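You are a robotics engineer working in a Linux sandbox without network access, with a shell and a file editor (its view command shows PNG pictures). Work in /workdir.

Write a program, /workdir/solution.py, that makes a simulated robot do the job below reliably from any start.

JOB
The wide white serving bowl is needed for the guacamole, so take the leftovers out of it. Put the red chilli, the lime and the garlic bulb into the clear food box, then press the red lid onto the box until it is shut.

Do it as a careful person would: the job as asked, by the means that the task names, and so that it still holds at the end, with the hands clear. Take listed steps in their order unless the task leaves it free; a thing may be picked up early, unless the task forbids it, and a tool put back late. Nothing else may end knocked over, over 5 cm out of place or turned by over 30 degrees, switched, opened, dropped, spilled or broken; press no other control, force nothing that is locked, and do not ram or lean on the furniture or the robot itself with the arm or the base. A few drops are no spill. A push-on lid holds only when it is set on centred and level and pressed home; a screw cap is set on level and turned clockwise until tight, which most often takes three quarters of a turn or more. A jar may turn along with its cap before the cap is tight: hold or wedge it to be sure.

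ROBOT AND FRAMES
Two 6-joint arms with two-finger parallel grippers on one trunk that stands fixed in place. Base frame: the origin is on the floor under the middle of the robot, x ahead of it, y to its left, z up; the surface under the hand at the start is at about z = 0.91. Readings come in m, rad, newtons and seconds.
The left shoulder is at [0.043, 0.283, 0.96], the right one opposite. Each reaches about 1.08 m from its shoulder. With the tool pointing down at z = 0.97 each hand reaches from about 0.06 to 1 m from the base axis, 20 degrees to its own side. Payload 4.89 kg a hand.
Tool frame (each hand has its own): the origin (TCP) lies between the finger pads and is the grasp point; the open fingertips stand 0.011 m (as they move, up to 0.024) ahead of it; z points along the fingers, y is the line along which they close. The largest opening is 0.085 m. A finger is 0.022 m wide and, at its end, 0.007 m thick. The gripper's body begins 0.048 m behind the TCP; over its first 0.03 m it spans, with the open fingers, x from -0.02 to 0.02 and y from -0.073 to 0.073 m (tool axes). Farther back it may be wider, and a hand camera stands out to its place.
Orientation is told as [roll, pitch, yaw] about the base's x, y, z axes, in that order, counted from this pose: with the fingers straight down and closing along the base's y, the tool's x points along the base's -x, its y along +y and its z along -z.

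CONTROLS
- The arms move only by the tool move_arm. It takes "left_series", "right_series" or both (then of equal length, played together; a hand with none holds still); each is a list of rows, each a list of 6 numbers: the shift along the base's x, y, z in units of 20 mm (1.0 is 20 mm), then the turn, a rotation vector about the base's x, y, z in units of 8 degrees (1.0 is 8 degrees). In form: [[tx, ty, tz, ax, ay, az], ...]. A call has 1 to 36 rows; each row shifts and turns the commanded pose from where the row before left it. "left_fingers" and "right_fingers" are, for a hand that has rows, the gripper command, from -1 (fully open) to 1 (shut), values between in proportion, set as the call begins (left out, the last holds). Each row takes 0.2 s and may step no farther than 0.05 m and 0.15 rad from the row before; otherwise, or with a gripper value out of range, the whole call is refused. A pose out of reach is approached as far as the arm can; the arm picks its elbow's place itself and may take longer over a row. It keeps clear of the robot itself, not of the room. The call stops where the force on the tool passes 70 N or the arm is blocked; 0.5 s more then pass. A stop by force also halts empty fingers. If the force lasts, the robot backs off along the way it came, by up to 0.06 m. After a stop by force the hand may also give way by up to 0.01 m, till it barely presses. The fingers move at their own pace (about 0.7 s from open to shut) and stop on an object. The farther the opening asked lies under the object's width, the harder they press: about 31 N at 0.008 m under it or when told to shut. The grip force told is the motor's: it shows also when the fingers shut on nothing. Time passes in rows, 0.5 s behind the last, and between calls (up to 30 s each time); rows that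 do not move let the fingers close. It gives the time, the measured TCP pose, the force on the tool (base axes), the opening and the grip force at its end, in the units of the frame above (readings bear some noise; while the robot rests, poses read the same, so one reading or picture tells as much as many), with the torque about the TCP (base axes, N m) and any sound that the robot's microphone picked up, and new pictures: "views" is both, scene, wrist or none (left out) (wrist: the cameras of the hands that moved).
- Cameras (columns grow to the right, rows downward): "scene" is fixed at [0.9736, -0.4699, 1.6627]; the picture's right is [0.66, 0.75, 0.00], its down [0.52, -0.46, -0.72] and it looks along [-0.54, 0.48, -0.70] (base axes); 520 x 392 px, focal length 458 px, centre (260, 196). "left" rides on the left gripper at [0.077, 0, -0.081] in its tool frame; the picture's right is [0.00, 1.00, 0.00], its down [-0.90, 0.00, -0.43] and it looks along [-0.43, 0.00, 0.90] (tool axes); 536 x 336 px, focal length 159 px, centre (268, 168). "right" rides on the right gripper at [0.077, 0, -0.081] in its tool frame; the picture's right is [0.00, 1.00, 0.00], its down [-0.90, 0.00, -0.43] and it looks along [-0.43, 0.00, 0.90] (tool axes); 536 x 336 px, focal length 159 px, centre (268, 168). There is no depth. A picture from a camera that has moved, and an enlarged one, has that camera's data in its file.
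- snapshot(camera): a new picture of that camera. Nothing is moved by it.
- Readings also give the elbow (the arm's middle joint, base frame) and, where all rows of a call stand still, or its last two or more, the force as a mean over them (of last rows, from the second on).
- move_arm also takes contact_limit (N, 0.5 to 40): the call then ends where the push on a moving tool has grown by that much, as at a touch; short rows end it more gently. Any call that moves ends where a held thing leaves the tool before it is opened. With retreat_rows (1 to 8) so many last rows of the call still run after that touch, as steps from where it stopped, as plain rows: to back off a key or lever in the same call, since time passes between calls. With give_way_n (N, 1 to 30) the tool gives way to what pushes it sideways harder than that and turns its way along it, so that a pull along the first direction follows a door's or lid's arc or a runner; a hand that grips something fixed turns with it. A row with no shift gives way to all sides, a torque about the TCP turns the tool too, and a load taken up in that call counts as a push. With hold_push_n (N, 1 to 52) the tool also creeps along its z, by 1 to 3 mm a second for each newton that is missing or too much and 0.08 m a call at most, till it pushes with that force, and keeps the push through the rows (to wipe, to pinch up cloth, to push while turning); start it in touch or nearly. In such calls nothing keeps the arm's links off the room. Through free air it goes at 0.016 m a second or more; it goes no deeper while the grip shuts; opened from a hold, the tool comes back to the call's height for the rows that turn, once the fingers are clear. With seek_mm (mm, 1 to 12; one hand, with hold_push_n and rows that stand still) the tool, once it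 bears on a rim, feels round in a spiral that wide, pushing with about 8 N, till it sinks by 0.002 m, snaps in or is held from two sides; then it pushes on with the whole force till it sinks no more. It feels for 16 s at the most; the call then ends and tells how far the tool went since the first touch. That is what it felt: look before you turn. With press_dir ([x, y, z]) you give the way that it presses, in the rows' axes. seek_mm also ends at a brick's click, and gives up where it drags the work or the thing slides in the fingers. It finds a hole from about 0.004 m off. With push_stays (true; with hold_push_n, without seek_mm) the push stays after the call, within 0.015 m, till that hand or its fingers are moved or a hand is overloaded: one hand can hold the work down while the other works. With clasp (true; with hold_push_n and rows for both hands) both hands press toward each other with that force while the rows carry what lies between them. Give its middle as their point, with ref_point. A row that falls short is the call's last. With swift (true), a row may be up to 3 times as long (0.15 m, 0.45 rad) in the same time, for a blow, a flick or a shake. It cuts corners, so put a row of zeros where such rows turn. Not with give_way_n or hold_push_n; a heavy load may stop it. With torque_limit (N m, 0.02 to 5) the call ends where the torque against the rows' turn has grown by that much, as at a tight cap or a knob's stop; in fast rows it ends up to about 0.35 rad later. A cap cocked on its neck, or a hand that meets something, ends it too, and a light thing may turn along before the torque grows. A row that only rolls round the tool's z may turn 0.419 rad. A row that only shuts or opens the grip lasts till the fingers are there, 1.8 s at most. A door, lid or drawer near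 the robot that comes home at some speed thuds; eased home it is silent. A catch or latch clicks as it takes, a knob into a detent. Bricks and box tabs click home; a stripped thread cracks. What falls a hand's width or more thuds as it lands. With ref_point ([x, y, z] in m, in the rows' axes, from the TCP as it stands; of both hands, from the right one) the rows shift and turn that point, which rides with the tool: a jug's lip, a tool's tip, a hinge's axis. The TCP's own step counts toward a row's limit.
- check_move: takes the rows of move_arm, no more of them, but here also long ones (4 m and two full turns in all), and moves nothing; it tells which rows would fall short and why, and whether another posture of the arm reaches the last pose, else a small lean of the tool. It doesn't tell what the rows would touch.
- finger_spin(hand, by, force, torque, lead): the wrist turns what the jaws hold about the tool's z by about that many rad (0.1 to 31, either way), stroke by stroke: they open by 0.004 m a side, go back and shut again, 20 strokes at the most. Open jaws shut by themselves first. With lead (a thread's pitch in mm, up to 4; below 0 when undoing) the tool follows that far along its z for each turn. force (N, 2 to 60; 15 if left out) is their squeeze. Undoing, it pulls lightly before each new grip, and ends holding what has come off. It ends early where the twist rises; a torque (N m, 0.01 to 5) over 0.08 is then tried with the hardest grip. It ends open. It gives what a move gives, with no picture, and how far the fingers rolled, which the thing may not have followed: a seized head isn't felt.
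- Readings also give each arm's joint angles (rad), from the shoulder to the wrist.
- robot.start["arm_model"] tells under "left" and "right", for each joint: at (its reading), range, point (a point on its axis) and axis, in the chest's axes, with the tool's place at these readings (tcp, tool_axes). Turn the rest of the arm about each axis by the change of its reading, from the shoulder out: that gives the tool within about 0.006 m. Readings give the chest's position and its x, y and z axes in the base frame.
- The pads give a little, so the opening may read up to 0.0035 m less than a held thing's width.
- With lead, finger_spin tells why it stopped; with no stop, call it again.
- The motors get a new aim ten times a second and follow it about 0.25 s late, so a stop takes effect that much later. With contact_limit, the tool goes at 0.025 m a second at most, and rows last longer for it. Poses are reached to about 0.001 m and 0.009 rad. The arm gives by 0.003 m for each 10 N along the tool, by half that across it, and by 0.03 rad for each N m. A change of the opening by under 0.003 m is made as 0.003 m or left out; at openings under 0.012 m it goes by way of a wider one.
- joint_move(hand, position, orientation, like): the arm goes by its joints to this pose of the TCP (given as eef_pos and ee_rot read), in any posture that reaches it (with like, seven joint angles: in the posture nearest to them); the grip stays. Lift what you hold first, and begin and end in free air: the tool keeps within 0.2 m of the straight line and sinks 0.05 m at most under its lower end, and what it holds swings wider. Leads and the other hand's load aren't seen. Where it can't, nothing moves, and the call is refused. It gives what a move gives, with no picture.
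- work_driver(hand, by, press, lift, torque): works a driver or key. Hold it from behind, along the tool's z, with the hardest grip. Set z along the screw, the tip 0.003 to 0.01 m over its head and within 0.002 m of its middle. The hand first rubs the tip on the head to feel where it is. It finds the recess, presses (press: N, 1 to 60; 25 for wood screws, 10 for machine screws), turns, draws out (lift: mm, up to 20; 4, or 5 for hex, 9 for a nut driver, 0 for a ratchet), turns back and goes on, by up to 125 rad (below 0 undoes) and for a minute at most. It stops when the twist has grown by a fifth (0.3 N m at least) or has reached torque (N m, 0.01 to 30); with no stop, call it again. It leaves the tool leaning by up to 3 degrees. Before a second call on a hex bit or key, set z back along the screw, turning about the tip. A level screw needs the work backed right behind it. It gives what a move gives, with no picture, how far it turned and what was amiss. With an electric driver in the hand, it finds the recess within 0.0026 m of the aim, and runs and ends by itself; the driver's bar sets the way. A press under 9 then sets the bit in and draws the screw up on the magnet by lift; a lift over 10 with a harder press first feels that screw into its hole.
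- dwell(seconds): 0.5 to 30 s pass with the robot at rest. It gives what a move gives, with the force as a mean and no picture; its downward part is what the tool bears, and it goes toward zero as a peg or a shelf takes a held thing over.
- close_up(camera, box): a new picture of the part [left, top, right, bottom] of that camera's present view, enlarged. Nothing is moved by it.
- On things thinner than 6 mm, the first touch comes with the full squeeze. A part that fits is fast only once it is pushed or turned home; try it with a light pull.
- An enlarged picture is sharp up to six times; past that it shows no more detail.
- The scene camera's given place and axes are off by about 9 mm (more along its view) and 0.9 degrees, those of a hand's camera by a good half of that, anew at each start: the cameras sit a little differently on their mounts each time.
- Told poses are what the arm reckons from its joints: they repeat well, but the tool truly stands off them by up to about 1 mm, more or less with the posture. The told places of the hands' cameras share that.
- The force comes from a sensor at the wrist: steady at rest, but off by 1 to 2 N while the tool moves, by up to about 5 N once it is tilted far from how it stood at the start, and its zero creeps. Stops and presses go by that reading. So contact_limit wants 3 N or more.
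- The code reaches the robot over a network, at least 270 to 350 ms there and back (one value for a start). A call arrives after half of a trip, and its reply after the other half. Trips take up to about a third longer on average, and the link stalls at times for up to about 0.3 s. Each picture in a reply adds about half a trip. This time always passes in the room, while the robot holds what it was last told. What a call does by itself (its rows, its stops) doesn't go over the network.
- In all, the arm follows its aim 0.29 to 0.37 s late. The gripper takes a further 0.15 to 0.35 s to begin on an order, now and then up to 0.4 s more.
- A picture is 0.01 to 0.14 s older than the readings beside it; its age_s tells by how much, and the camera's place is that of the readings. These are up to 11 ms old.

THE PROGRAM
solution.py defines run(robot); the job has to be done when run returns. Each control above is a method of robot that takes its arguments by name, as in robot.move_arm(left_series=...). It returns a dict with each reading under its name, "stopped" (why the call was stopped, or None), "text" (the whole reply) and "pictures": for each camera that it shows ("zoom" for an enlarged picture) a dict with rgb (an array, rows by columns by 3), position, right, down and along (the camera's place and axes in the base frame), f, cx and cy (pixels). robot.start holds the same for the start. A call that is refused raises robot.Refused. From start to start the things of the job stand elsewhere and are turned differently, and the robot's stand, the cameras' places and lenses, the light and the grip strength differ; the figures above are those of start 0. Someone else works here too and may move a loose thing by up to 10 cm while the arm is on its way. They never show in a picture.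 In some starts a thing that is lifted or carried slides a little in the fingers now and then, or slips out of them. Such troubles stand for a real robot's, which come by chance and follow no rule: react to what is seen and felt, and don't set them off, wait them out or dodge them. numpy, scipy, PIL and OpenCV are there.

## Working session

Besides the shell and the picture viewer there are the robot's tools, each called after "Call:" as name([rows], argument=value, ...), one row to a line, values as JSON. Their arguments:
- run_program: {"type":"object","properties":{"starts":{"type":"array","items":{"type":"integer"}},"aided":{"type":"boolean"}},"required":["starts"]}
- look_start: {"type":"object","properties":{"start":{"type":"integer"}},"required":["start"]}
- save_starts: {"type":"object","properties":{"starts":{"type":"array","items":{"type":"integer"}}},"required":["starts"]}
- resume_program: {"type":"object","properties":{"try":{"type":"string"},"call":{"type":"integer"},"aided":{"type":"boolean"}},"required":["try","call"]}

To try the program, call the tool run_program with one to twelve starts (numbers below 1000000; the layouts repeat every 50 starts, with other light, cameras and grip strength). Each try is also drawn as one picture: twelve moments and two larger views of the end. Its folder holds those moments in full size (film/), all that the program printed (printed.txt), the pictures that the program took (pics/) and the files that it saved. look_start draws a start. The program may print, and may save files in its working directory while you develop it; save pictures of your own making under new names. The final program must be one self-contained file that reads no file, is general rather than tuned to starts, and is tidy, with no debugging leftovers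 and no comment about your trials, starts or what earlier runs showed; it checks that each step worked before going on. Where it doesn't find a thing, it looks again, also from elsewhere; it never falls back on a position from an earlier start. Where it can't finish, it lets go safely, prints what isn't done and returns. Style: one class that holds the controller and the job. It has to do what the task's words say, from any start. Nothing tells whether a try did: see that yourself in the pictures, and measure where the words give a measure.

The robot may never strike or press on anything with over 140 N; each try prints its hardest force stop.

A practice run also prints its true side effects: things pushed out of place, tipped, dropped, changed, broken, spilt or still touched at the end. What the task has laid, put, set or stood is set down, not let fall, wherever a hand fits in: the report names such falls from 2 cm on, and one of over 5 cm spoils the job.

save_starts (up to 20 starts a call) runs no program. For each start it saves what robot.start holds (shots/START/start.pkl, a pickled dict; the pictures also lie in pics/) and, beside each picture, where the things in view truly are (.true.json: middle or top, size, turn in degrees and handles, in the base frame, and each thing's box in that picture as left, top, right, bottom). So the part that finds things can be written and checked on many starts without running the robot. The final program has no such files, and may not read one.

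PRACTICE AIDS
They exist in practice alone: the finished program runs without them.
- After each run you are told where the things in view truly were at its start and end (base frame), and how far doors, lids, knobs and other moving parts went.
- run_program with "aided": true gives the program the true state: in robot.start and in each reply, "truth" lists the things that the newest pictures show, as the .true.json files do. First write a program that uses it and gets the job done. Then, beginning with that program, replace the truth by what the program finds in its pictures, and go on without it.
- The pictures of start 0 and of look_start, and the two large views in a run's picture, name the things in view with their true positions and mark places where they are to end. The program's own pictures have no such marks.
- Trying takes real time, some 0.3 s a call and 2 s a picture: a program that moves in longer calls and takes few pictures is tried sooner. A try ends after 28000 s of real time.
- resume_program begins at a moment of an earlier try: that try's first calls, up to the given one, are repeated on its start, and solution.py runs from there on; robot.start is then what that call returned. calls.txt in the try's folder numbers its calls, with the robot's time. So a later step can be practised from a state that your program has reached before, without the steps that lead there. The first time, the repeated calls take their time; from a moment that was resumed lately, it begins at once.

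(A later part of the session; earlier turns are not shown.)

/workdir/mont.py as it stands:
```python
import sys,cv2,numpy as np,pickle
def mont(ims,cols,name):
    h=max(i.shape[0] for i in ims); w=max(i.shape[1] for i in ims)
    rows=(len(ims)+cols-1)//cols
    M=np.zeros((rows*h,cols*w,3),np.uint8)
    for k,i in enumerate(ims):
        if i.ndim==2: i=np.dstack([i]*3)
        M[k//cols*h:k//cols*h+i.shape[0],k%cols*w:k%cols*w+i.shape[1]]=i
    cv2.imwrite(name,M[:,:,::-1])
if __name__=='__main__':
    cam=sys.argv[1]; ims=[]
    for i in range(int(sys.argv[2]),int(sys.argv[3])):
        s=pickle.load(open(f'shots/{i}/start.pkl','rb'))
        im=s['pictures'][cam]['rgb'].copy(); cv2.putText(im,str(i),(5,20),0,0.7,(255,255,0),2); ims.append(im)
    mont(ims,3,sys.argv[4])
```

Call:
run_program(starts=[0,1,2,3,7,8,9,10,13,21,35,40], aided=true)

```text
start 0: the program ran to its end; ended at 33 s after 26 calls; force stops 0; side effects: none; picture: runs/007_start0/film.png
truly, at the start (base frame, m): chilli middle [0.694, 0.204, 0.928], turned -108.0 degrees; food box middle [0.652, -0.096, 0.94], turned 95.0 degrees; lime middle [0.665, 0.227, 0.941], turned -34.0 degrees; garlic bulb middle [0.645, 0.183, 0.948], turned -41.0 degrees; lid middle [0.63, -0.341, 0.918], turned -90.0 degrees; serving bowl middle [0.69, 0.2, 0.96], turned -90.0 degrees; black phone middle [0.828, -0.254, 0.914], turned -85.0 degrees
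truly, at the end (base frame, m): chilli middle [0.694, 0.204, 0.928], turned -108.0 degrees; food box middle [0.652, -0.096, 0.94], turned 95.0 degrees; lime middle [0.665, 0.227, 0.941], turned -34.0 degrees; garlic bulb middle [0.645, 0.183, 0.948], turned -41.0 degrees; serving bowl middle [0.69, 0.2, 0.96], turned -90.0 degrees; scored avocado cube middle [0.942, -0.059, 0.953], turned 103.0 degrees; scored avocado cube middle [0.944, -0.036, 0.951], turned 103.0 degrees; black phone middle [0.828, -0.254, 0.914], turned -85.0 degrees; scored avocado cube middle [0.955, -0.011, 0.95], turned 103.0 degrees; big avocado half middle [0.964, -0.053, 0.955], turned 103.0 degrees; scored avocado cube middle [0.975, -0.03, 0.95], turned 103.0 degrees; lid middle [0.63, -0.341, 0.918], turned -90.0 degrees; potato masher middle [0.71, 0.57, 0.94], turned -90.0 degrees; dab of avocado pulp middle [0.972, 0.124, 0.938], turned -90.0 degrees; blue glass mixing bowl middle [1.057, 0.131, 0.964], turned -90.0 degrees
both [0.5595, 0.2405, 1.1699] [0.0, -0.002, -1.399] [0.5605, -0.2407, 1.1699] [0.002, 0.002, 1.403] None 3.1
both [0.5199, 0.1997, 1.0995] [0.0, 0.005, -0.004] [0.5196, -0.1996, 1.0999] [0.002, -0.004, -0.002] None 7.2
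both [0.5595, 0.2407, 1.12] [0.002, -0.003, 1.407] [0.5603, -0.2401, 1.1194] [-0.004, 0.002, -1.403] None 11.3
both [0.7365, 0.1996, 1.0791] [-0.002, -0.002, -0.004] [0.7065, -0.342, 1.0489] [0.003, 0.003, 0.003] None 15.5
go left [0.7116 0.2052 1.069 ] -> [0.7119, 0.2049, 1.069] [0.0, 0.0, -0.996] F [0.6, 0.8, -0.7] w 0.0851 None t 20.1
go left [0.5  0.42 1.2 ] -> [0.4997, 0.4206, 1.2005] [0.003, 0.0, -0.003] F [0.8, 0.2, -0.3] w 0.0851 None t 24.8
go right [ 0.7287 -0.0893  1.069 ] -> [0.7287, -0.0892, 1.0684] [-0.002, -0.002, 0.085] F [-0.6, 0.3, 0.2] w 0.0851 None t 27.3
go right [ 0.6453 -0.0193  1.039 ] -> [0.6443, -0.0194, 1.04] [0.002, 0.0, 1.658] F [-0.3, -0.4, 0.3] w 0.0851 None t 31.7

start 1: the program ran to its end; ended at 34 s after 26 calls; force stops 0; side effects: none; picture: runs/007_start1/film.png
truly, at the start (base frame, m): chilli middle [0.694, 0.154, 0.928], turned -108.0 degrees; food box middle [0.706, -0.121, 0.94], turned 54.0 degrees; lime middle [0.665, 0.177, 0.941], turned -34.0 degrees; garlic bulb middle [0.645, 0.133, 0.948], turned -41.0 degrees; lid middle [0.63, -0.355, 0.918], turned -90.0 degrees; black phone middle [0.828, -0.304, 0.914], turned -85.0 degrees; serving bowl middle [0.69, 0.15, 0.96], turned -90.0 degrees
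truly, at the end (base frame, m): chilli middle [0.694, 0.154, 0.928], turned -108.0 degrees; food box middle [0.706, -0.121, 0.94], turned 54.0 degrees; lime middle [0.665, 0.177, 0.941], turned -34.0 degrees; garlic bulb middle [0.645, 0.133, 0.948], turned -41.0 degrees; scored avocado cube middle [0.942, -0.109, 0.953], turned 103.0 degrees; scored avocado cube middle [0.944, -0.086, 0.951], turned 103.0 degrees; scored avocado cube middle [0.955, -0.061, 0.95], turned 103.0 degrees; scored avocado cube middle [0.947, -0.13, 0.956], turned 103.0 degrees; serving bowl middle [0.69, 0.15, 0.96], turned -90.0 degrees; scored avocado cube middle [0.965, -0.106, 0.95], turned 103.0 degrees; big avocado half middle [0.964, -0.103, 0.955], turned 103.0 degrees; scored avocado cube middle [0.975, -0.08, 0.95], turned 103.0 degrees; scored avocado cube middle [0.961, -0.148, 0.96], turned 103.0 degrees; scored avocado cube middle [0.97, -0.129, 0.952], turned 103.0 degrees; scored avocado cube middle [0.988, -0.103, 0.953], turned 103.0 degrees; scored avocado cube middle [0.989, -0.144, 0.96], turned 103.0 degrees
both [0.56, 0.2399, 1.1701] [-0.002, -0.003, -1.4] [0.5601, -0.2391, 1.1702] [0.0, 0.004, 1.402] None 2.8
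both [0.5203, 0.2006, 1.0993] [0.002, 0.007, 0.0] [0.5204, -0.1994, 1.1] [0.002, -0.002, 0.0] None 7.1
both [0.5599, 0.2398, 1.1204] [0.0, -0.002, 1.4] [0.5596, -0.2409, 1.1191] [-0.003, 0.003, -1.405] None 11.4
both [0.7373, 0.1492, 1.0785] [-0.005, -0.002, 0.0] [0.7078, -0.3556, 1.0491] [0.0, -0.007, 0.007] None 15.8
go left [0.7116 0.1552 1.069 ] -> [0.7116, 0.156, 1.0686] [0.002, -0.002, -1.0] F [0.2, -0.1, 0.4] w 0.0853 None t 20.5
go left [0.5  0.42 1.2 ] -> [0.499, 0.4196, 1.2] [0.004, 0.003, 0.002] F [0.3, -0.4, 0.5] w 0.0853 None t 25.7
go right [ 0.7683 -0.1663  1.069 ] -> [0.7684, -0.1652, 1.069] [-0.002, 0.0, -0.632] F [-0.1, -0.1, 0.2] w 0.0853 None t 27.8
go right [ 0.7513 -0.0587  1.039 ] -> [0.7514, -0.0596, 1.039] [0.005, 0.003, 0.944] F [-0.1, -0.2, 0.0] w 0.0853 None t 32.2

start 2: the program ran to its end; ended at 32 s after 26 calls; force stops 0; side effects: none; picture: runs/007_start2/film.png
truly, at the start (base frame, m): chilli middle [0.644, 0.204, 0.928], turned -108.0 degrees; food box middle [0.488, -0.173, 0.94], turned -56.0 degrees; lime middle [0.615, 0.227, 0.941], turned -34.0 degrees; garlic bulb middle [0.595, 0.183, 0.948], turned -41.0 degrees; serving bowl middle [0.64, 0.2, 0.96], turned -90.0 degrees; lid middle [0.58, -0.391, 0.918], turned -90.0 degrees
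truly, at the end (base frame, m): chilli middle [0.644, 0.204, 0.928], turned -108.0 degrees; food box middle [0.488, -0.173, 0.94], turned -56.0 degrees; lime middle [0.615, 0.227, 0.941], turned -34.0 degrees; garlic bulb middle [0.595, 0.183, 0.948], turned -41.0 degrees; lid middle [0.58, -0.391, 0.918], turned -90.0 degrees; black phone middle [0.778, -0.254, 0.914], turned -85.0 degrees; potato masher middle [0.66, 0.57, 0.94], turned -90.0 degrees; serving bowl middle [0.64, 0.2, 0.96], turned -90.0 degrees; fork middle [0.74, 0.57, 0.921], turned -90.0 degrees; scored avocado cube middle [0.897, -0.08, 0.956], turned 103.0 degrees; scored avocado cube middle [0.892, -0.059, 0.953], turned 103.0 degrees; scored avocado cube middle [0.911, -0.098, 0.96], turned 103.0 degrees; scored avocado cube middle [0.938, -0.174, 0.956], turned 97.0 degrees; scored avocado cube middle [0.894, -0.036, 0.951], turned 103.0 degrees; scored avocado cube middle [0.92, -0.079, 0.952], turned 103.0 degrees; scored avocado cube middle [0.941, -0.148, 0.953], turned 97.0 degrees
both [0.5598, 0.2411, 1.1697] [-0.002, 0.0, -1.405] [0.5597, -0.2398, 1.17] [0.007, 0.0, 1.4] None 3.0
both [0.5202, 0.1999, 1.1005] [0.003, 0.002, 0.009] [0.5204, -0.1993, 1.0993] [-0.009, 0.0, -0.002] None 7.2
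both [0.5598, 0.24, 1.1209] [0.0, -0.001, 1.397] [0.5604, -0.2409, 1.1206] [0.002, 0.0, -1.4] None 11.1
both [0.6878, 0.1998, 1.0785] [-0.002, -0.003, -0.002] [0.6572, -0.3905, 1.0493] [-0.003, 0.002, 0.004] None 15.2
go left [0.6616 0.2052 1.069 ] -> [0.661, 0.2059, 1.0688] [0.004, -0.001, -0.998] F [-0.3, -0.5, 0.0] w 0.0851 None t 19.6
go left [0.5  0.42 1.2 ] -> [0.5, 0.4199, 1.2007] [-0.007, -0.001, -0.004] F [0.2, -0.6, -0.6] w 0.0851 None t 24.2
go right [ 0.5518 -0.1299  1.069 ] -> [0.5508, -0.1301, 1.0692] [0.001, -0.003, 0.592] F [0.5, -0.4, -0.3] w 0.0851 None t 26.7
go right [ 0.5311 -0.2368  1.039 ] -> [0.5325, -0.2373, 1.0387] [0.003, 0.004, -0.974] F [-0.2, 0.4, -0.1] w 0.0851 None t 31.0

start 3: the program ran to its end; ended at 30 s after 26 calls; force stops 0; side effects: none; picture: runs/007_start3/film.png
truly, at the start (base frame, m): chilli middle [0.744, 0.254, 0.928], turned -108.0 degrees; food box middle [0.826, -0.013, 0.94], turned 91.0 degrees; lime middle [0.715, 0.277, 0.941], turned -34.0 degrees; garlic bulb middle [0.695, 0.233, 0.948], turned -41.0 degrees; lid middle [0.582, -0.16, 0.918], turned -90.0 degrees
truly, at the end (base frame, m): chilli middle [0.744, 0.254, 0.928], turned -108.0 degrees; food box middle [0.826, -0.013, 0.94], turned 91.0 degrees; lime middle [0.715, 0.277, 0.941], turned -34.0 degrees; garlic bulb middle [0.695, 0.233, 0.948], turned -41.0 degrees; scored avocado cube middle [0.992, -0.009, 0.953], turned 103.0 degrees; scored avocado cube middle [0.997, -0.03, 0.956], turned 103.0 degrees; scored avocado cube middle [0.994, 0.014, 0.951], turned 103.0 degrees; scored avocado cube middle [1.011, -0.048, 0.96], turned 103.0 degrees; scored avocado cube middle [1.015, -0.006, 0.95], turned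 103.0 degrees; big avocado half middle [1.014, -0.003, 0.955], turned 103.0 degrees; scored avocado cube middle [1.02, -0.028, 0.952], turned 103.0 degrees; scored avocado cube middle [1.005, 0.04, 0.95], turned 103.0 degrees; black phone middle [0.878, -0.204, 0.914], turned -85.0 degrees; scored avocado cube middle [1.039, -0.044, 0.96], turned 103.0 degrees; scored avocado cube middle [1.025, 0.02, 0.95], turned 103.0 degrees; scored avocado cube middle [1.038, -0.003, 0.953], turned 103.0 degrees
truly, parts that move: fourth worktop cupboard drawer slides from 0 (shut) to 340 (open) mm: 0 at the start, 0 to 0 on the way, 0 at the end; third worktop cupboard drawer slides from 0 (shut) to 340 (open) mm: 0 at the start, 0 to 0 on the way, 0 at the end
both [0.5594, 0.2408, 1.1704] [-0.002, -0.002, -1.405] [0.5594, -0.2403, 1.1698] [0.005, -0.002, 1.4] None 3.0
both [0.5204, 0.1998, 1.0998] [0.002, 0.007, 0.004] [0.5204, -0.1989, 1.1015] [-0.007, 0.005, 0.0] None 7.1
both [0.5599, 0.2404, 1.1193] [0.003, -0.004, 1.4] [0.5599, -0.2396, 1.1197] [-0.001, -0.002, -1.403] None 11.3
both [0.7864, 0.2499, 1.0798] [0.002, 0.002, 0.004] [0.6585, -0.1609, 1.0501] [0.002, -0.002, 0.002] None 15.4
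go left [0.7616 0.2552 1.069 ] -> [0.7618, 0.2557, 1.0676] [-0.005, -0.002, -1.005] F [-0.8, -0.2, -0.9] w 0.0853 None t 19.9
go left [0.5  0.42 1.2 ] -> [0.4997, 0.4199, 1.1997] [-0.002, 0.0, 0.005] F [0.1, 0.7, -0.8] w 0.0853 None t 24.6
go right [ 0.903  -0.0117  1.069 ] -> [0.8305, -0.0555, 1.0626] [0.0, -0.006, 0.018] F [-1.0, -0.8, 1.1] w 0.0853 None t 26.9
go right [0.8247 0.064  1.039 ] -> [0.8274, -0.0415, 1.0591] [0.002, -0.009, 0.211] F [-0.9, 0.1, 0.5] w 0.0853 None t 29.2

start 7: the program ran to its end; ended at 35 s after 26 calls; force stops 0; side effects: none; picture: runs/007_start7/film.png
truly, at the start (base frame, m): chilli middle [0.694, 0.154, 0.928], turned -108.0 degrees; food box middle [0.744, -0.126, 0.94], turned -125.0 degrees; lime middle [0.665, 0.177, 0.941], turned -34.0 degrees; garlic bulb middle [0.645, 0.133, 0.948], turned -41.0 degrees; lid middle [0.63, -0.385, 0.918], turned -90.0 degrees; serving bowl middle [0.69, 0.15, 0.96], turned -90.0 degrees
truly, at the end (base frame, m): chilli middle [0.694, 0.154, 0.928], turned -108.0 degrees; food box middle [0.744, -0.126, 0.94], turned -125.0 degrees; lime middle [0.665, 0.177, 0.941], turned -34.0 degrees; garlic bulb middle [0.645, 0.133, 0.948], turned -41.0 degrees; scored avocado cube middle [0.942, -0.109, 0.953], turned 103.0 degrees; scored avocado cube middle [0.944, -0.086, 0.951], turned 103.0 degrees; scored avocado cube middle [0.955, -0.061, 0.95], turned 103.0 degrees; scored avocado cube middle [0.947, -0.13, 0.956], turned 103.0 degrees; scored avocado cube middle [0.965, -0.106, 0.95], turned 103.0 degrees; scored avocado cube middle [0.975, -0.08, 0.95], turned 103.0 degrees; big avocado half middle [0.964, -0.103, 0.955], turned 103.0 degrees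; scored avocado cube middle [0.961, -0.148, 0.96], turned 103.0 degrees; scored avocado cube middle [0.97, -0.129, 0.952], turned 103.0 degrees; scored avocado cube middle [0.988, -0.103, 0.953], turned 103.0 degrees; scored avocado cube middle [0.989, -0.144, 0.96], turned 103.0 degrees; scored avocado cube middle [0.993, -0.124, 0.955], turned 103.0 degrees
both [0.5604, 0.2408, 1.1701] [-0.002, -0.005, -1.399] [0.5591, -0.2403, 1.1705] [-0.002, 0.0, 1.398] None 3.1
both [0.5197, 0.1995, 1.0995] [0.002, 0.003, 0.0] [0.5207, -0.2002, 1.0996] [-0.002, -0.002, -0.002] None 7.2
both [0.5609, 0.24, 1.1209] [-0.002, 0.0, 1.402] [0.5605, -0.2399, 1.1209] [0.003, -0.002, -1.398] None 11.5
both [0.7369, 0.1497, 1.0788] [-0.002, 0.005, -0.003] [0.7066, -0.3856, 1.0482] [0.002, 0.007, 0.003] None 15.9
go left [0.7116 0.1552 1.069 ] -> [0.7112, 0.1555, 1.0697] [0.0, 0.0, -0.998] F [0.3, -0.3, 0.3] w 0.0851 None t 20.7
go left [0.5  0.42 1.2 ] -> [0.4993, 0.4196, 1.1991] [0.005, -0.006, 0.0] F [0.1, -0.1, -0.2] w 0.0851 None t 25.9
go right [ 0.8071 -0.1702  1.069 ] -> [0.8072, -0.1703, 1.0697] [0.003, -0.004, -0.611] F [-0.7, -0.1, -0.2] w 0.0851 None t 29.1
go right [ 0.7882 -0.0629  1.039 ] -> [0.7879, -0.0638, 1.038] [-0.003, 0.003, 0.958] F [-0.1, 0.0, 0.0] w 0.0851 None t 33.6

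start 8: the program ran to its end; ended at 34 s after 26 calls; force stops 0; side effects: none; picture: runs/007_start8/film.png
truly, at the start (base frame, m): chilli middle [0.694, 0.154, 0.928], turned -108.0 degrees; food box middle [0.498, -0.096, 0.94], turned 4.0 degrees; lime middle [0.665, 0.177, 0.941], turned -34.0 degrees; garlic bulb middle [0.645, 0.133, 0.948], turned -41.0 degrees; serving bowl middle [0.69, 0.15, 0.96], turned -90.0 degrees; lid middle [0.63, -0.322, 0.918], turned -90.0 degrees; potato masher middle [0.71, 0.52, 0.94], turned -90.0 degrees
truly, at the end (base frame, m): chilli middle [0.694, 0.154, 0.928], turned -108.0 degrees; food box middle [0.498, -0.096, 0.94], turned 4.0 degrees; lime middle [0.665, 0.177, 0.941], turned -34.0 degrees; garlic bulb middle [0.645, 0.133, 0.948], turned -41.0 degrees; lid middle [0.63, -0.322, 0.918], turned -90.0 degrees; serving bowl middle [0.69, 0.15, 0.96], turned -90.0 degrees; potato masher middle [0.71, 0.52, 0.94], turned -90.0 degrees; black phone middle [0.828, -0.304, 0.914], turned -85.0 degrees; scored avocado cube middle [0.942, -0.109, 0.953], turned 103.0 degrees; scored avocado cube middle [0.944, -0.086, 0.951], turned 103.0 degrees; scored avocado cube middle [0.947, -0.13, 0.956], turned 103.0 degrees; scored avocado cube middle [0.955, -0.061, 0.95], turned 103.0 degrees; scored avocado cube middle [0.961, -0.148, 0.96], turned 103.0 degrees; big avocado half middle [0.964, -0.103, 0.955], turned 103.0 degrees; scored avocado cube middle [0.975, -0.08, 0.95], turned 103.0 degrees; scored avocado cube middle [0.97, -0.129, 0.952], turned 103.0 degrees
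both [0.5596, 0.2412, 1.1705] [-0.003, -0.004, -1.401] [0.5598, -0.2394, 1.1704] [0.004, 0.0, 1.4] None 3.0
both [0.5203, 0.1998, 1.1001] [0.002, 0.007, 0.0] [0.52, -0.1993, 1.0997] [-0.007, 0.003, 0.007] None 7.2
both [0.5597, 0.2411, 1.12] [0.004, 0.002, 1.402] [0.5595, -0.2407, 1.1199] [-0.002, -0.003, -1.407] None 11.4
both [0.7366, 0.1488, 1.0797] [-0.002, -0.005, -0.004] [0.7073, -0.322, 1.0491] [0.009, 0.0, -0.002] None 15.6
go left [0.7116 0.1552 1.069 ] -> [0.7122, 0.1556, 1.0692] [0.0, -0.002, -0.997] F [0.1, -0.6, 1.0] w 0.0852 None t 20.2
go left [0.5  0.42 1.2 ] -> [0.4997, 0.4198, 1.1998] [-0.001, 0.004, 0.0] F [0.0, -0.7, -0.1] w 0.0852 None t 25.2
go right [ 0.4926 -0.0192  1.069 ] -> [0.4919, -0.0198, 1.0692] [-0.009, 0.005, 1.644] F [0.4, -0.4, -0.2] w 0.0852 None t 28.7
go right [ 0.5748 -0.0906  1.039 ] -> [0.5754, -0.0906, 1.0397] [0.005, 0.002, 0.068] F [-0.1, -0.3, 0.0] w 0.0852 None t 33.1

start 9: the program ran to its end; ended at 34 s after 26 calls; force stops 0; side effects: none; picture: runs/007_start9/film.png
truly, at the start (base frame, m): chilli middle [0.694, 0.204, 0.928], turned -108.0 degrees; food box middle [0.479, 0.062, 0.94], turned 89.0 degrees; lime middle [0.665, 0.227, 0.941], turned -34.0 degrees; garlic bulb middle [0.645, 0.183, 0.948], turned -41.0 degrees; lid middle [0.513, -0.21, 0.918], turned -90.0 degrees; serving bowl middle [0.69, 0.2, 0.96], turned -90.0 degrees
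truly, at the end (base frame, m): chilli middle [0.694, 0.204, 0.928], turned -108.0 degrees; food box middle [0.479, 0.062, 0.94], turned 89.0 degrees; lime middle [0.665, 0.227, 0.941], turned -34.0 degrees; garlic bulb middle [0.645, 0.183, 0.948], turned -41.0 degrees; serving bowl middle [0.69, 0.2, 0.96], turned -90.0 degrees; lid middle [0.513, -0.21, 0.918], turned -90.0 degrees; potato masher middle [0.71, 0.57, 0.94], turned -90.0 degrees
both [0.56, 0.2402, 1.1696] [-0.005, -0.002, -1.4] [0.56, -0.2405, 1.1699] [0.0, -0.004, 1.403] None 3.0
both [0.5205, 0.2, 1.1] [0.005, 0.005, 0.0] [0.5208, -0.2, 1.0996] [0.002, 0.005, -0.003] None 7.3
both [0.5606, 0.2391, 1.1199] [0.003, 0.0, 1.398] [0.5608, -0.2391, 1.1194] [-0.002, -0.002, -1.401] None 11.7
both [0.7362, 0.1997, 1.0789] [-0.002, 0.0, 0.003] [0.5902, -0.2105, 1.0497] [-0.002, 0.002, -0.002] None 16.0
go left [0.7116 0.2052 1.069 ] -> [0.7114, 0.2054, 1.0698] [-0.002, -0.005, -1.002] F [-0.3, 0.1, -0.1] w 0.0851 None t 20.7
go left [0.5  0.42 1.2 ] -> [0.4998, 0.4198, 1.1994] [0.0, 0.002, 0.002] F [-0.3, -0.2, 0.3] w 0.0851 None t 26.0
go right [0.556  0.0607 1.069 ] -> [0.5555, 0.0605, 1.0693] [0.0, -0.002, -0.012] F [-0.2, 0.2, -0.2] w 0.0851 None t 28.4
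go right [0.4803 0.139  1.039 ] -> [0.48, 0.1385, 1.0383] [0.005, 0.005, 1.55] F [-0.2, -0.2, -0.6] w 0.0851 None t 32.9

start 10: the program ran to its end; ended at 33 s after 26 calls; force stops 0; side effects: none; picture: runs/007_start10/film.png
truly, at the start (base frame, m): chilli middle [0.644, 0.254, 0.928], turned -108.0 degrees; food box middle [0.507, -0.024, 0.94], turned 148.0 degrees; lime middle [0.615, 0.277, 0.941], turned -34.0 degrees; garlic bulb middle [0.595, 0.233, 0.948], turned -41.0 degrees; lid middle [0.58, -0.21, 0.918], turned -90.0 degrees; serving bowl middle [0.64, 0.25, 0.96], turned -90.0 degrees
truly, at the end (base frame, m): chilli middle [0.644, 0.254, 0.928], turned -108.0 degrees; food box middle [0.507, -0.024, 0.94], turned 148.0 degrees; lime middle [0.615, 0.277, 0.941], turned -34.0 degrees; garlic bulb middle [0.595, 0.233, 0.948], turned -41.0 degrees; lid middle [0.58, -0.21, 0.918], turned -90.0 degrees; black phone middle [0.778, -0.204, 0.914], turned -85.0 degrees; serving bowl middle [0.64, 0.25, 0.96], turned -90.0 degrees; scored avocado cube middle [0.892, -0.009, 0.953], turned 103.0 degrees; scored avocado cube middle [0.897, -0.03, 0.956], turned 103.0 degrees; scored avocado cube middle [0.894, 0.014, 0.951], turned 103.0 degrees; scored avocado cube middle [0.911, -0.048, 0.96], turned 103.0 degrees; scored avocado cube middle [0.915, -0.006, 0.95], turned 103.0 degrees; scored avocado cube middle [0.905, 0.04, 0.95], turned 103.0 degrees; big avocado half middle [0.914, -0.003, 0.955], turned 103.0 degrees; scored avocado cube middle [0.92, -0.029, 0.952], turned 103.0 degrees; scored avocado cube middle [0.925, 0.02, 0.95], turned 103.0 degrees
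both [0.5606, 0.2404, 1.1699] [-0.004, 0.003, -1.398] [0.5606, -0.2397, 1.1698] [0.001, -0.003, 1.397] None 3.1
both [0.5198, 0.2002, 1.1002] [0.005, 0.004, -0.002] [0.5193, -0.1991, 1.1003] [-0.002, 0.002, 0.002] None 7.1
both [0.5596, 0.2395, 1.1195] [0.002, -0.002, 1.405] [0.5598, -0.2406, 1.1198] [0.002, 0.002, -1.399] None 11.4
both [0.6877, 0.2509, 1.0787] [-0.005, -0.002, -0.005] [0.6569, -0.2094, 1.0502] [-0.002, 0.002, 0.0] None 15.7
go left [0.6616 0.2552 1.069 ] -> [0.6607, 0.2544, 1.0697] [-0.002, 0.001, -1.003] F [0.0, -0.1, 0.1] w 0.0853 None t 20.3
go left [0.5  0.42 1.2 ] -> [0.4992, 0.4204, 1.1994] [0.002, -0.005, 0.0] F [0.7, 0.0, 0.1] w 0.0853 None t 25.0
go right [0.5478 0.0413 1.069 ] -> [0.5484, 0.041, 1.0688] [0.0, 0.0, 1.014] F [1.0, -0.3, -0.5] w 0.0853 None t 27.6
go right [ 0.5723 -0.0648  1.039 ] -> [0.5724, -0.065, 1.0391] [0.005, 0.0, -0.559] F [0.8, 0.4, -0.3] w 0.0853 None t 32.1

start 13: the program ran to its end; ended at 32 s after 26 calls; force stops 0; side effects: none; picture: runs/007_start13/film.png
truly, at the start (base frame, m): chilli middle [0.644, 0.254, 0.928], turned -108.0 degrees; food box middle [0.437, 0.168, 0.94], turned -83.0 degrees; lime middle [0.615, 0.277, 0.941], turned -34.0 degrees; garlic bulb middle [0.595, 0.233, 0.948], turned -41.0 degrees; lid middle [0.459, -0.16, 0.918], turned -90.0 degrees; serving bowl middle [0.64, 0.25, 0.96], turned -90.0 degrees; potato masher middle [0.66, 0.62, 0.94], turned -90.0 degrees; fork middle [0.74, 0.62, 0.921], turned -90.0 degrees
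truly, at the end (base frame, m): chilli middle [0.644, 0.254, 0.928], turned -108.0 degrees; food box middle [0.437, 0.168, 0.94], turned -83.0 degrees; lime middle [0.615, 0.277, 0.941], turned -34.0 degrees; garlic bulb middle [0.595, 0.233, 0.948], turned -41.0 degrees; serving bowl middle [0.64, 0.25, 0.96], turned -90.0 degrees; potato masher middle [0.66, 0.62, 0.94], turned -90.0 degrees; lid middle [0.459, -0.16, 0.918], turned -90.0 degrees; steel measuring spoon middle [0.795, 0.62, 0.919], turned -90.0 degrees
both [0.56, 0.2399, 1.1699] [0.002, 0.0, -1.403] [0.5602, -0.2404, 1.1708] [-0.002, -0.002, 1.402] None 2.8
both [0.5213, 0.2005, 1.0991] [0.0, 0.002, 0.0] [0.5192, -0.2, 1.0997] [-0.002, 0.002, 0.0] None 6.9
both [0.5589, 0.2407, 1.1204] [-0.002, 0.002, 1.403] [0.5604, -0.2399, 1.1193] [0.0, 0.005, -1.403] None 10.9
both [0.6868, 0.2492, 1.078] [-0.004, -0.002, -0.004] [0.5361, -0.1588, 1.049] [0.002, -0.009, 0.003] None 15.0
go left [0.6616 0.2552 1.069 ] -> [0.6625, 0.2556, 1.0693] [0.002, -0.002, -0.998] F [0.6, 0.3, 0.1] w 0.0852 None t 19.3
go left [0.5  0.42 1.2 ] -> [0.4995, 0.4192, 1.2] [0.0, 0.0, 0.007] F [0.6, 0.1, -0.3] w 0.0852 None t 23.6
go right [0.5134 0.1774 1.069 ] -> [0.5132, 0.177, 1.0686] [-0.002, 0.002, 0.119] F [0.0, 0.2, -0.3] w 0.0852 None t 26.4
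go right [0.4276 0.2444 1.039 ] -> [0.428, 0.2438, 1.039] [-0.002, 0.007, 1.7] F [0.5, -0.2, 0.2] w 0.0852 None t 30.7

start 21: the program ran to its end; ended at 34 s after 26 calls; force stops 0; side effects: none; picture: runs/007_start21/film.png
truly, at the start (base frame, m): chilli middle [0.744, 0.154, 0.928], turned -108.0 degrees; food box middle [0.8, -0.128, 0.94], turned 10.0 degrees; lime middle [0.715, 0.177, 0.941], turned -34.0 degrees; garlic bulb middle [0.695, 0.133, 0.948], turned -41.0 degrees; lid middle [0.649, -0.26, 0.918], turned -90.0 degrees; black phone middle [0.878, -0.304, 0.914], turned -85.0 degrees; fourth worktop cupboard drawer middle [0.685, -0.42, 0.761], slid to 0.0 (shut 0.0, open 0.34)
truly, at the end (base frame, m): chilli middle [0.744, 0.154, 0.928], turned -108.0 degrees; food box middle [0.8, -0.128, 0.94], turned 10.0 degrees; lime middle [0.715, 0.177, 0.941], turned -34.0 degrees; garlic bulb middle [0.695, 0.133, 0.948], turned -41.0 degrees; scored avocado cube middle [0.992, -0.109, 0.953], turned 103.0 degrees; scored avocado cube middle [0.997, -0.13, 0.956], turned 103.0 degrees; scored avocado cube middle [0.994, -0.086, 0.951], turned 103.0 degrees; scored avocado cube middle [1.005, -0.061, 0.95], turned 103.0 degrees; scored avocado cube middle [1.011, -0.148, 0.96], turned 103.0 degrees; scored avocado cube middle [1.015, -0.106, 0.95], turned 103.0 degrees; big avocado half middle [1.014, -0.103, 0.955], turned 103.0 degrees; scored avocado cube middle [1.02, -0.129, 0.952], turned 103.0 degrees; scored avocado cube middle [1.025, -0.08, 0.95], turned 103.0 degrees; scored avocado cube middle [1.039, -0.144, 0.96], turned 103.0 degrees; scored avocado cube middle [1.038, -0.103, 0.953], turned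 103.0 degrees; scored avocado cube middle [1.043, -0.124, 0.955], turned 103.0 degrees
truly, parts that move: fourth worktop cupboard drawer slides from 0 (shut) to 340 (open) mm: 0 at the start, 0 to 0 on the way, 0 at the end
both [0.5602, 0.2404, 1.1697] [-0.005, 0.0, -1.4] [0.5597, -0.2396, 1.1704] [-0.002, 0.0, 1.402] None 2.8
both [0.5192, 0.1993, 1.1006] [0.007, 0.003, 0.003] [0.5201, -0.2001, 1.0994] [-0.004, 0.0, -0.005] None 6.9
both [0.5602, 0.2412, 1.1191] [0.0, 0.0, 1.396] [0.5607, -0.24, 1.1201] [0.003, 0.0, -1.394] None 11.0
both [0.7859, 0.1495, 1.0793] [0.0, 0.0, -0.004] [0.7252, -0.2598, 1.0497] [0.002, -0.002, 0.0] None 15.2
go left [0.7616 0.1552 1.069 ] -> [0.7627, 0.1554, 1.0693] [-0.003, -0.003, -1.0] F [0.1, 0.1, 0.5] w 0.0851 None t 19.8
go left [0.5  0.42 1.2 ] -> [0.4998, 0.4201, 1.2001] [0.002, -0.002, 0.008] F [0.4, -0.1, -0.3] w 0.0851 None t 25.2
go right [ 0.7866 -0.0522  1.069 ] -> [0.7859, -0.0515, 1.0692] [0.003, 0.005, 1.747] F [0.1, -0.2, 0.4] w 0.0851 None t 28.7
go right [ 0.8758 -0.1146  1.039 ] -> [0.8639, -0.1085, 1.0421] [0.0, -0.006, 0.37] F [-0.7, -0.4, 0.4] w 0.0851 None t 33.0

start 35: the program ran to its end; ended at 33 s after 26 calls; force stops 0; side effects: none; picture: runs/007_start35/film.png
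truly, at the start (base frame, m): chilli middle [0.744, 0.254, 0.928], turned -108.0 degrees; food box middle [0.659, -0.156, 0.94], turned -3.0 degrees; lime middle [0.715, 0.277, 0.941], turned -34.0 degrees; garlic bulb middle [0.695, 0.233, 0.948], turned -41.0 degrees; lid middle [0.509, -0.16, 0.918], turned -90.0 degrees; serving bowl middle [0.74, 0.25, 0.96], turned -90.0 degrees
truly, at the end (base frame, m): chilli middle [0.744, 0.254, 0.928], turned -108.0 degrees; food box middle [0.659, -0.156, 0.94], turned -3.0 degrees; lime middle [0.715, 0.277, 0.941], turned -34.0 degrees; garlic bulb middle [0.695, 0.233, 0.948], turned -41.0 degrees; black phone middle [0.878, -0.204, 0.914], turned -85.0 degrees; lid middle [0.509, -0.16, 0.918], turned -90.0 degrees; scored avocado cube middle [1.011, -0.048, 0.96], turned 103.0 degrees; scored avocado cube middle [1.03, -0.241, 0.948], turned -177.0 degrees; scored avocado cube middle [1.031, -0.262, 0.952], turned -177.0 degrees; scored avocado cube middle [0.994, 0.014, 0.951], turned 103.0 degrees; scored avocado cube middle [1.039, -0.044, 0.96], turned 103.0 degrees; big avocado half middle [1.014, -0.003, 0.955], turned 103.0 degrees; scored avocado cube middle [1.04, -0.073, 0.95], turned 97.0 degrees; big avocado half middle [1.058, -0.103, 0.955], turned 97.0 degrees; small avocado half middle [1.05, -0.25, 0.95], turned -177.0 degrees; scored avocado cube middle [1.043, -0.024, 0.955], turned 103.0 degrees
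truly, parts that move: third worktop cupboard drawer slides from 0 (shut) to 340 (open) mm: 0 at the start, 0 to 0 on the way, 0 at the end; fourth worktop cupboard drawer slides from 0 (shut) to 340 (open) mm: 0 at the start, 0 to 0 on the way, 0 at the end
both [0.56, 0.2407, 1.1695] [0.002, -0.004, -1.396] [0.5602, -0.2405, 1.1701] [0.002, -0.005, 1.401] None 3.1
both [0.5201, 0.1998, 1.1002] [0.002, 0.001, -0.007] [0.5189, -0.199, 1.0993] [-0.005, 0.007, -0.003] None 7.1
both [0.5605, 0.2403, 1.1203] [-0.004, 0.005, 1.4] [0.56, -0.2403, 1.1199] [0.002, -0.002, -1.4] None 11.2
both [0.7865, 0.2503, 1.0785] [0.0, -0.002, 0.005] [0.5863, -0.1597, 1.0501] [0.0, 0.0, 0.0] None 15.3
go left [0.7616 0.2552 1.069 ] -> [0.7619, 0.255, 1.0688] [-0.001, -0.003, -0.998] F [0.3, -0.1, -0.4] w 0.0852 None t 19.6
go left [0.5  0.42 1.2 ] -> [0.4997, 0.4196, 1.1995] [-0.002, 0.002, -0.004] F [0.3, 0.5, -0.2] w 0.0852 None t 24.1
go right [ 0.663  -0.0791  1.069 ] -> [0.6633, -0.0793, 1.0687] [0.002, 0.004, 1.52] F [0.2, 0.4, -0.6] w 0.0852 None t 27.3
go right [ 0.7359 -0.16    1.039 ] -> [0.7351, -0.1599, 1.0388] [-0.002, -0.007, -0.052] F [0.2, 0.5, -0.1] w 0.0852 None t 31.5

start 40: the program ran to its end; ended at 31 s after 26 calls; force stops 0; side effects: none; picture: runs/007_start40/film.png
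truly, at the start (base frame, m): chilli middle [0.694, 0.204, 0.928], turned -108.0 degrees; food box middle [0.468, 0.134, 0.94], turned 85.0 degrees; lime middle [0.665, 0.227, 0.941], turned -34.0 degrees; garlic bulb middle [0.645, 0.183, 0.948], turned -41.0 degrees; lid middle [0.512, -0.21, 0.918], turned -90.0 degrees; serving bowl middle [0.69, 0.2, 0.96], turned -90.0 degrees
truly, at the end (base frame, m): chilli middle [0.694, 0.204, 0.928], turned -108.0 degrees; food box middle [0.468, 0.134, 0.94], turned 85.0 degrees; lime middle [0.665, 0.227, 0.941], turned -34.0 degrees; garlic bulb middle [0.645, 0.183, 0.948], turned -41.0 degrees; serving bowl middle [0.69, 0.2, 0.96], turned -90.0 degrees; potato masher middle [0.71, 0.57, 0.94], turned -90.0 degrees; lid middle [0.512, -0.21, 0.918], turned -90.0 degrees
both [0.5602, 0.24, 1.1699] [0.0, 0.004, -1.402] [0.5605, -0.2399, 1.1705] [-0.003, 0.002, 1.398] None 3.1
both [0.5191, 0.2006, 1.0999] [0.002, -0.005, 0.005] [0.5193, -0.2005, 1.1] [0.001, 0.0, -0.002] None 7.0
both [0.5595, 0.2397, 1.1202] [0.0, 0.002, 1.398] [0.5605, -0.2389, 1.1202] [0.005, -0.005, -1.396] None 10.8
both [0.7369, 0.1993, 1.0795] [0.003, 0.0, -0.007] [0.589, -0.2104, 1.049] [-0.003, 0.005, 0.002] None 14.5
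go left [0.7116 0.2052 1.069 ] -> [0.7116, 0.2048, 1.0687] [0.0, -0.003, -0.995] F [0.3, 0.4, 0.0] w 0.0851 None t 18.7
go left [0.5  0.42 1.2 ] -> [0.4995, 0.4199, 1.1994] [-0.007, -0.003, 0.0] F [0.2, -0.6, 0.0] w 0.0851 None t 23.1
go right [0.5447 0.1273 1.069 ] -> [0.5447, 0.1273, 1.0687] [-0.005, 0.002, -0.079] F [0.7, 0.3, 0.2] w 0.0851 None t 25.8
go right [0.4747 0.2107 1.039 ] -> [0.475, 0.2112, 1.0394] [0.005, 0.002, 1.477] F [0.0, 0.2, 0.1] w 0.0851 None t 30.0
```

```bash
cd /workdir; ls runs; ls runs/*start21
```

```text
004_start0
005_start0
006_start0
007_start0
007_start1
007_start10
007_start13
007_start2
007_start21
007_start3
007_start35
007_start40
007_start7
007_start8
007_start9
calls.txt
data.pkl
film
film.png
pics
printed.txt
solution.py
```

```bash
cd /workdir; cat > dev/vis.py <<'E'
import numpy as np, cv2, pickle, glob, time
from scipy.spatial.transform import Rotation as Rot
from scipy.optimize import least_squares
import sys; sys.path.insert(0,'/workdir')
from mont import mont
TOP=0.91
def load(s,run='007'): return pickle.load(open(f'/workdir/runs/{run}_start{s}/data.pkl','rb'))
S=[0,1,2,3,7,8,9,10,13,21,35,40]
def cam(p,m=None):
    A=np.stack([p['right'],p['down'],p['along']],1); A=Rot.from_matrix(A).as_matrix(); o=np.array(p['position'],float)
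    if m is not None: o=o+A@m[:3]; A=A@Rot.from_rotvec(m[3:]).as_matrix()
    return dict(o=o,A=A,f=p['f'],c=np.array([p['cx'],p['cy']]),rgb=p['rgb'])
def proj(v,X):
    d=(np.asarray(X)-v['o'])@v['A']; return v['c']+v['f']*d[...,:2]/np.maximum(d[...,2:],1e-3)
def rays(v,u):
    u=(np.asarray(u,float)-v['c'])/v['f']; d=np.concatenate([u,np.ones(u.shape[:-1]+(1,))],-1)@v['A'].T; return d/np.linalg.norm(d,axis=-1,keepdims=True)
def hit(v,u,z):
    d=rays(v,u); return v['o']+d*((z-v['o'][2])/d[...,2:])
def samp(img,u,off=0.5):
    u=(u-off).astype(np.float32); return cv2.remap(img,u[...,0],u[...,1],cv2.INTER_LINEAR,borderMode=cv2.BORDER_CONSTANT)
def grid(x0,x1,y0,y1,res,z):
    x,y=np.meshgrid(np.arange(x0,x1,res),np.arange(y0,y1,res),indexing='ij'); return np.stack([x,y,np.full_like(x,z)],-1)
E
cat > dev/t1.py <<'E'
from vis import *
D=load(0); ims=[]
for h,(y0,y1) in (('left',(-0.15,0.65)),('right',(-0.65,0.15))):
  for k in ['start','cal0','cal1','cal2']:
    v=cam(D[f'{k}_{h}']); G=grid(0.3,0.95,y0,y1,0.002,TOP); ims.append(samp(v['rgb'],proj(v,G)))
mont(ims,4,'/workdir/v/a.png')
E
cd dev; python3 t1.py
```

```text
(no output)
```

View /workdir/v/a.png

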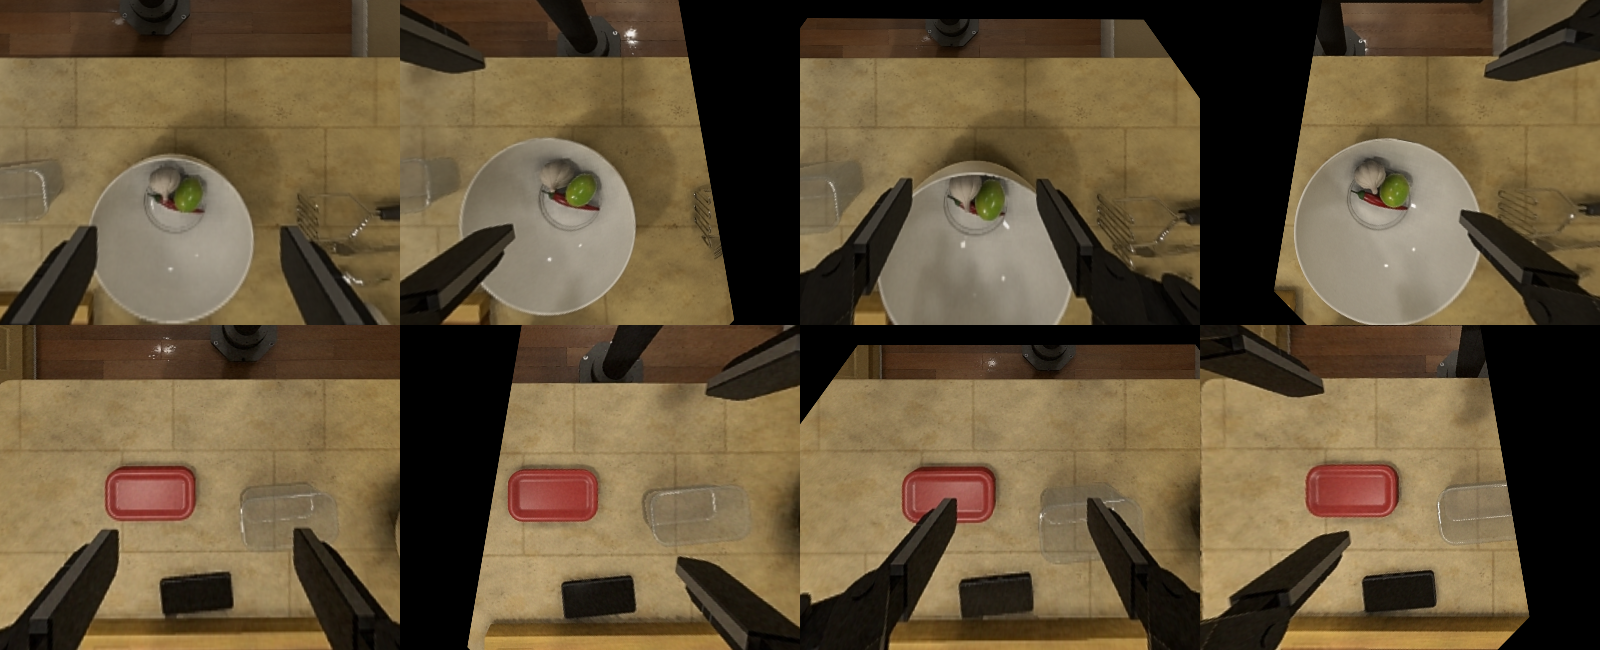

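```bash
cd /workdir/dev; cat >> vis.py <<'E'
def logs(rgb): return np.log(rgb.astype(np.float32)+6)
def chroma(rgb,s=0):
    im=rgb.astype(np.float32)
    if s: im=cv2.GaussianBlur(im,(0,0),s)
    L=np.log(im+6); return L[...,0]-L[...,1], (L[...,0]+L[...,1])/2-L[...,2], L.mean(-1)
def texture(v,G):
    u=proj(v,G); rgb=samp(v['rgb'].astype(np.float32),u)
    H,W=v['rgb'].shape[:2]
    seen=(u[...,0]>2)&(u[...,0]<W-2)&(u[...,1]>2)&(u[...,1]<H-2)
    red,yel,lum=chroma(rgb,1.5)
    like=seen&(lum>3.9)&(yel>0.3)&(red<0.45)
    r0,y0,l0=[np.median(a[like]) for a in (red,yel,lum)]
    ok=seen&(abs(red-r0)<0.09)&(abs(yel-y0)<0.19)&(lum>l0-0.55)
    ok=cv2.erode(ok.astype(np.uint8),np.ones((7,7))).astype(np.float32)
    g=logs(rgb).mean(-1)
    band=cv2.GaussianBlur(g,(0,0),0.8)-cv2.GaussianBlur(g*ok,(0,0),4)/(cv2.GaussianBlur(ok,(0,0),4)+1e-4)
    return np.clip(band,-0.08,0.08)*ok,ok
def matches(ta,tb,reach,half=14):
    (a,oa),(b,ob)=ta,tb; out=[]
    cover=cv2.blur(oa*ob,(2*half+1,)*2); e=half+reach
    for i in range(e,a.shape[0]-e,half):
        for j in range(e,a.shape[1]-e,half):
            if cover[i,j]<0.9: continue
            c=cv2.matchTemplate(b[i-e:i+e+1,j-e:j+e+1],a[i-half:i+half+1,j-half:j+half+1],cv2.TM_CCOEFF_NORMED)
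            k,l=np.unravel_index(c.argmax(),c.shape)
            if c[k,l]<0.55 or not(0<k<2*reach and 0<l<2*reach): continue
            ck,cl=2*c[k,l]-c[k-1,l]-c[k+1,l],2*c[k,l]-c[k,l-1]-c[k,l+1]
            if min(ck,cl)<0.03: continue
            out.append([i,j,i+k-reach+0.5*(c[k+1,l]-c[k-1,l])/ck,j+l-reach+0.5*(c[k,l+1]-c[k,l-1])/cl])
    return np.array(out).reshape(-1,4)
def calib(pics,verbose=False):
    m=np.zeros(6); res=0.0015
    c=np.mean([p['position'] for p in pics],0); x0,y0=c[0]-0.25,c[1]-0.35
    G=grid(x0,x0+0.65,y0,y0+0.7,res,TOP)
    for reach,sc in ((13,0.001),(4,0.0004),(3,0.0003)):
        vs=[cam(p,m) for p in pics]; ts=[texture(v,G) for v in vs]; P=[]
        for a in range(len(vs)):
            for b in range(a):
                M=matches(ts[a],ts[b],reach)
                if len(M):
                    W=lambda q:np.c_[x0+q[:,0]*res,y0+q[:,1]*res,np.full(len(q),TOP)]
                    P.append((a,b,proj(vs[a],W(M[:,:2])),proj(vs[b],W(M[:,2:]))))
        def f(m):
            vs=[cam(p,m) for p in pics]
            return np.concatenate([(hit(vs[a],ua,TOP)-hit(vs[b],ub,TOP))[:,:2].ravel() for a,b,ua,ub in P]+[m*0.02])
        m=least_squares(f,m,loss='soft_l1',f_scale=sc,x_scale=0.01).x
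        r=least_squares(f,m,loss='cauchy',f_scale=sc,x_scale=0.01); m=r.x
        if verbose: print(reach,[len(p[2]) for p in P],np.round(m*1000,1),'med',round(np.median(abs(r.fun))*1000,3))
    return m,len(r.fun)//2,np.median(abs(r.fun))
E
cat > t1.py <<'E'
from vis import *
ims=[];M={}
for s in S:
  D=load(s)
  for h in ('left','right'):
    t=time.time()
    pics=[D[f'{k}_{h}'] for k in ['start','cal0','cal1','cal2']]
    m,n,e=calib(pics); t=time.time()-t
    m2,_,_=calib(pics+[D[k] for k in (['bowl0','bowl1'] if h=='left' else ['lid0','box0','box1'])])
    M[s,h]=m2
    print(s,h,np.round(m*1000,1),n,round(e*1000,2),round(t,1),'d',np.round((m2-m)*1000,1))
    p=D['cal1_'+h]; v=cam(p,m2); st=p['state']
    R=Rot.from_euler('xyz',st[h+'_ee_rot']).as_matrix()@np.diag([-1,1,-1.]); T=np.array(st[h+'_eef_pos'])
    crop=[]
    for sy in(-1,1):
        u=proj(v,T+R@np.array([0.011,sy*0.0425,0.0119]))
        g=np.stack(np.meshgrid(np.arange(-12,12,0.25),np.arange(-12,12,0.25)),-1)+u
        im=samp(p['rgb'],g); im=np.clip(im*1.6,0,255).astype(np.uint8); im[48,:]=(255,0,0); im[:,48]=(255,0,0); crop.append(im)
    ims.append(np.hstack(crop))
mont(ims,6,'/workdir/v/a.png'); pickle.dump(M,open('M.pkl','wb'))
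E
python3 t1.py
```

```text
0 left [ 0.8 -5.  -3.3 -3.5 -5.   0.4] 1150 0.13 1.6 d [ 0.1  0.   0.8  0.3 -0.1 -0.7]
0 right [ 2.3  0.1  5.2 -2.8  6.1  4.1] 1416 0.24 2.0 d [-0.2 -0.1 -0.  -0.1  0.3  0.4]
1 left [ -6.5  -3.2 -13.8   0.1  -4.3  -5.6] 1240 0.11 1.7 d [ 0.   0.1  0.2  0.3 -0.3  1.5]
1 right [-0.6  0.4  4.8 -5.2  3.8  1.9] 1307 0.23 2.0 d [ 0.1  0.4  0.4  1.5 -0.8  2. ]
2 left [-2.1 -3.5  7.4  2.9 -2.9  0.4] 873 0.21 1.4 d [-0.1  0.   0.6  0.1  0.4 -1.3]
2 right [ 5.2  0.2 -1.8  2.9  2.1  1. ] 1165 0.19 2.4 d [-0.  -0.1 -0.1 -0.2  0.2 -1.1]
3 left [  2.1   0.5   2.2  -2.4 -10.3   1.7] 1041 0.19 2.0 d [ 0.  -0.1  0.6 -0.2  0.2 -1. ]
3 right [-1.2  5.8  0.5 -0.1  3.3  0. ] 1218 0.16 1.5 d [-0.2 -0.1 -1.1 -0.5  0.5  0. ]
7 left [2.6 2.1 9.3 2.6 7.7 4.7] 1074 0.19 2.0 d [ 0.1  0.1  0.6  0.4  0.2 -2. ]
7 right [-1.  -7.4 -1.5 -8.1  3.7 14.1] 1551 0.13 1.8 d [-0.3 -0.1 -0.1 -0.3  1.5 -3.7]
8 left [ 2.  -3.1  9.  -7.8 14.8 -5.2] 1121 0.16 1.6 d [ 0.2 -0.  -0.3 -0.2 -1.   1.4]
8 right [ 0.3 -0.4 -1.6  1.4 -7.9  1.9] 1072 0.3 1.6 d [ 0.2 -0.3  0.1 -0.7 -0.6  0.7]
9 left [-0.8  2.2  6.2 -3.1 -3.7  3.3] 906 0.13 1.1 d [ 0.1  0.5  0.2  1.5  0.1 -1.7]
9 right [-1.4 -3.   4.8  0.6  5.6 -0.2] 1400 0.18 1.7 d [ 0.4  0.4 -0.1  0.9 -1.2  0.8]
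10 left [-2.4 -3.  -2.8 -3.6  6.1 -3.6] 784 0.18 1.1 d [ 0.1 -0.   0.2  0.1 -0.1 -0.9]
10 right [  1.9   8.3  -2.5  -7.1 -11.8   1.2] 1304 0.15 1.8 d [-0.4  0.  -0.1  0.1  1.2 -1.5]
13 left [ 2.5  2.8  3.4  4.6  0.4 -4.3] 573 0.13 1.0 d [-0.   0.3  0.   0.7  0.2 -0.5]
13 right [ -1.8  -2.    1.6  -0.6 -11.9   8.3] 1528 0.14 1.7 d [ 0.  -0.   0.1 -0.  -0.   0. ]
21 left [-0.4 -0.1 -0.1 11.5 10.1  0.4] 1069 0.19 1.3 d [ 0.1  0.1 -0.2  0.2 -0.4  0. ]
21 right [ 1.  -4.3  8.2  1.9 -1.8 -1.3] 1319 0.2 1.6 d [ 0.2 -0.2  0.1 -0.4 -0.8  1. ]
35 left [ 5.2 -1.3 -2.9 -7.2  7.5 -0.6] 1079 0.18 1.4 d [-0.1  0.   0.4  0.3  0.5 -0.3]
35 right [-2.4  0.8  8.1 -6.5  7.4 -8.4] 950 0.19 1.4 d [ 0.  -0.1  0.3 -0.2 -0.1  0.5]
40 left [ 4.   3.  -0.2  2.7 -2.7 -4.5] 799 0.21 1.3 d [-0.  -0.2 -0.1 -0.5  0.  -0.1]
40 right [-0.6  1.5 -0.9  7.2 -4.2 -2.4] 1416 0.14 1.9 d [ 0.2  0.5  0.1  1.4 -0.2 -2.3]
```

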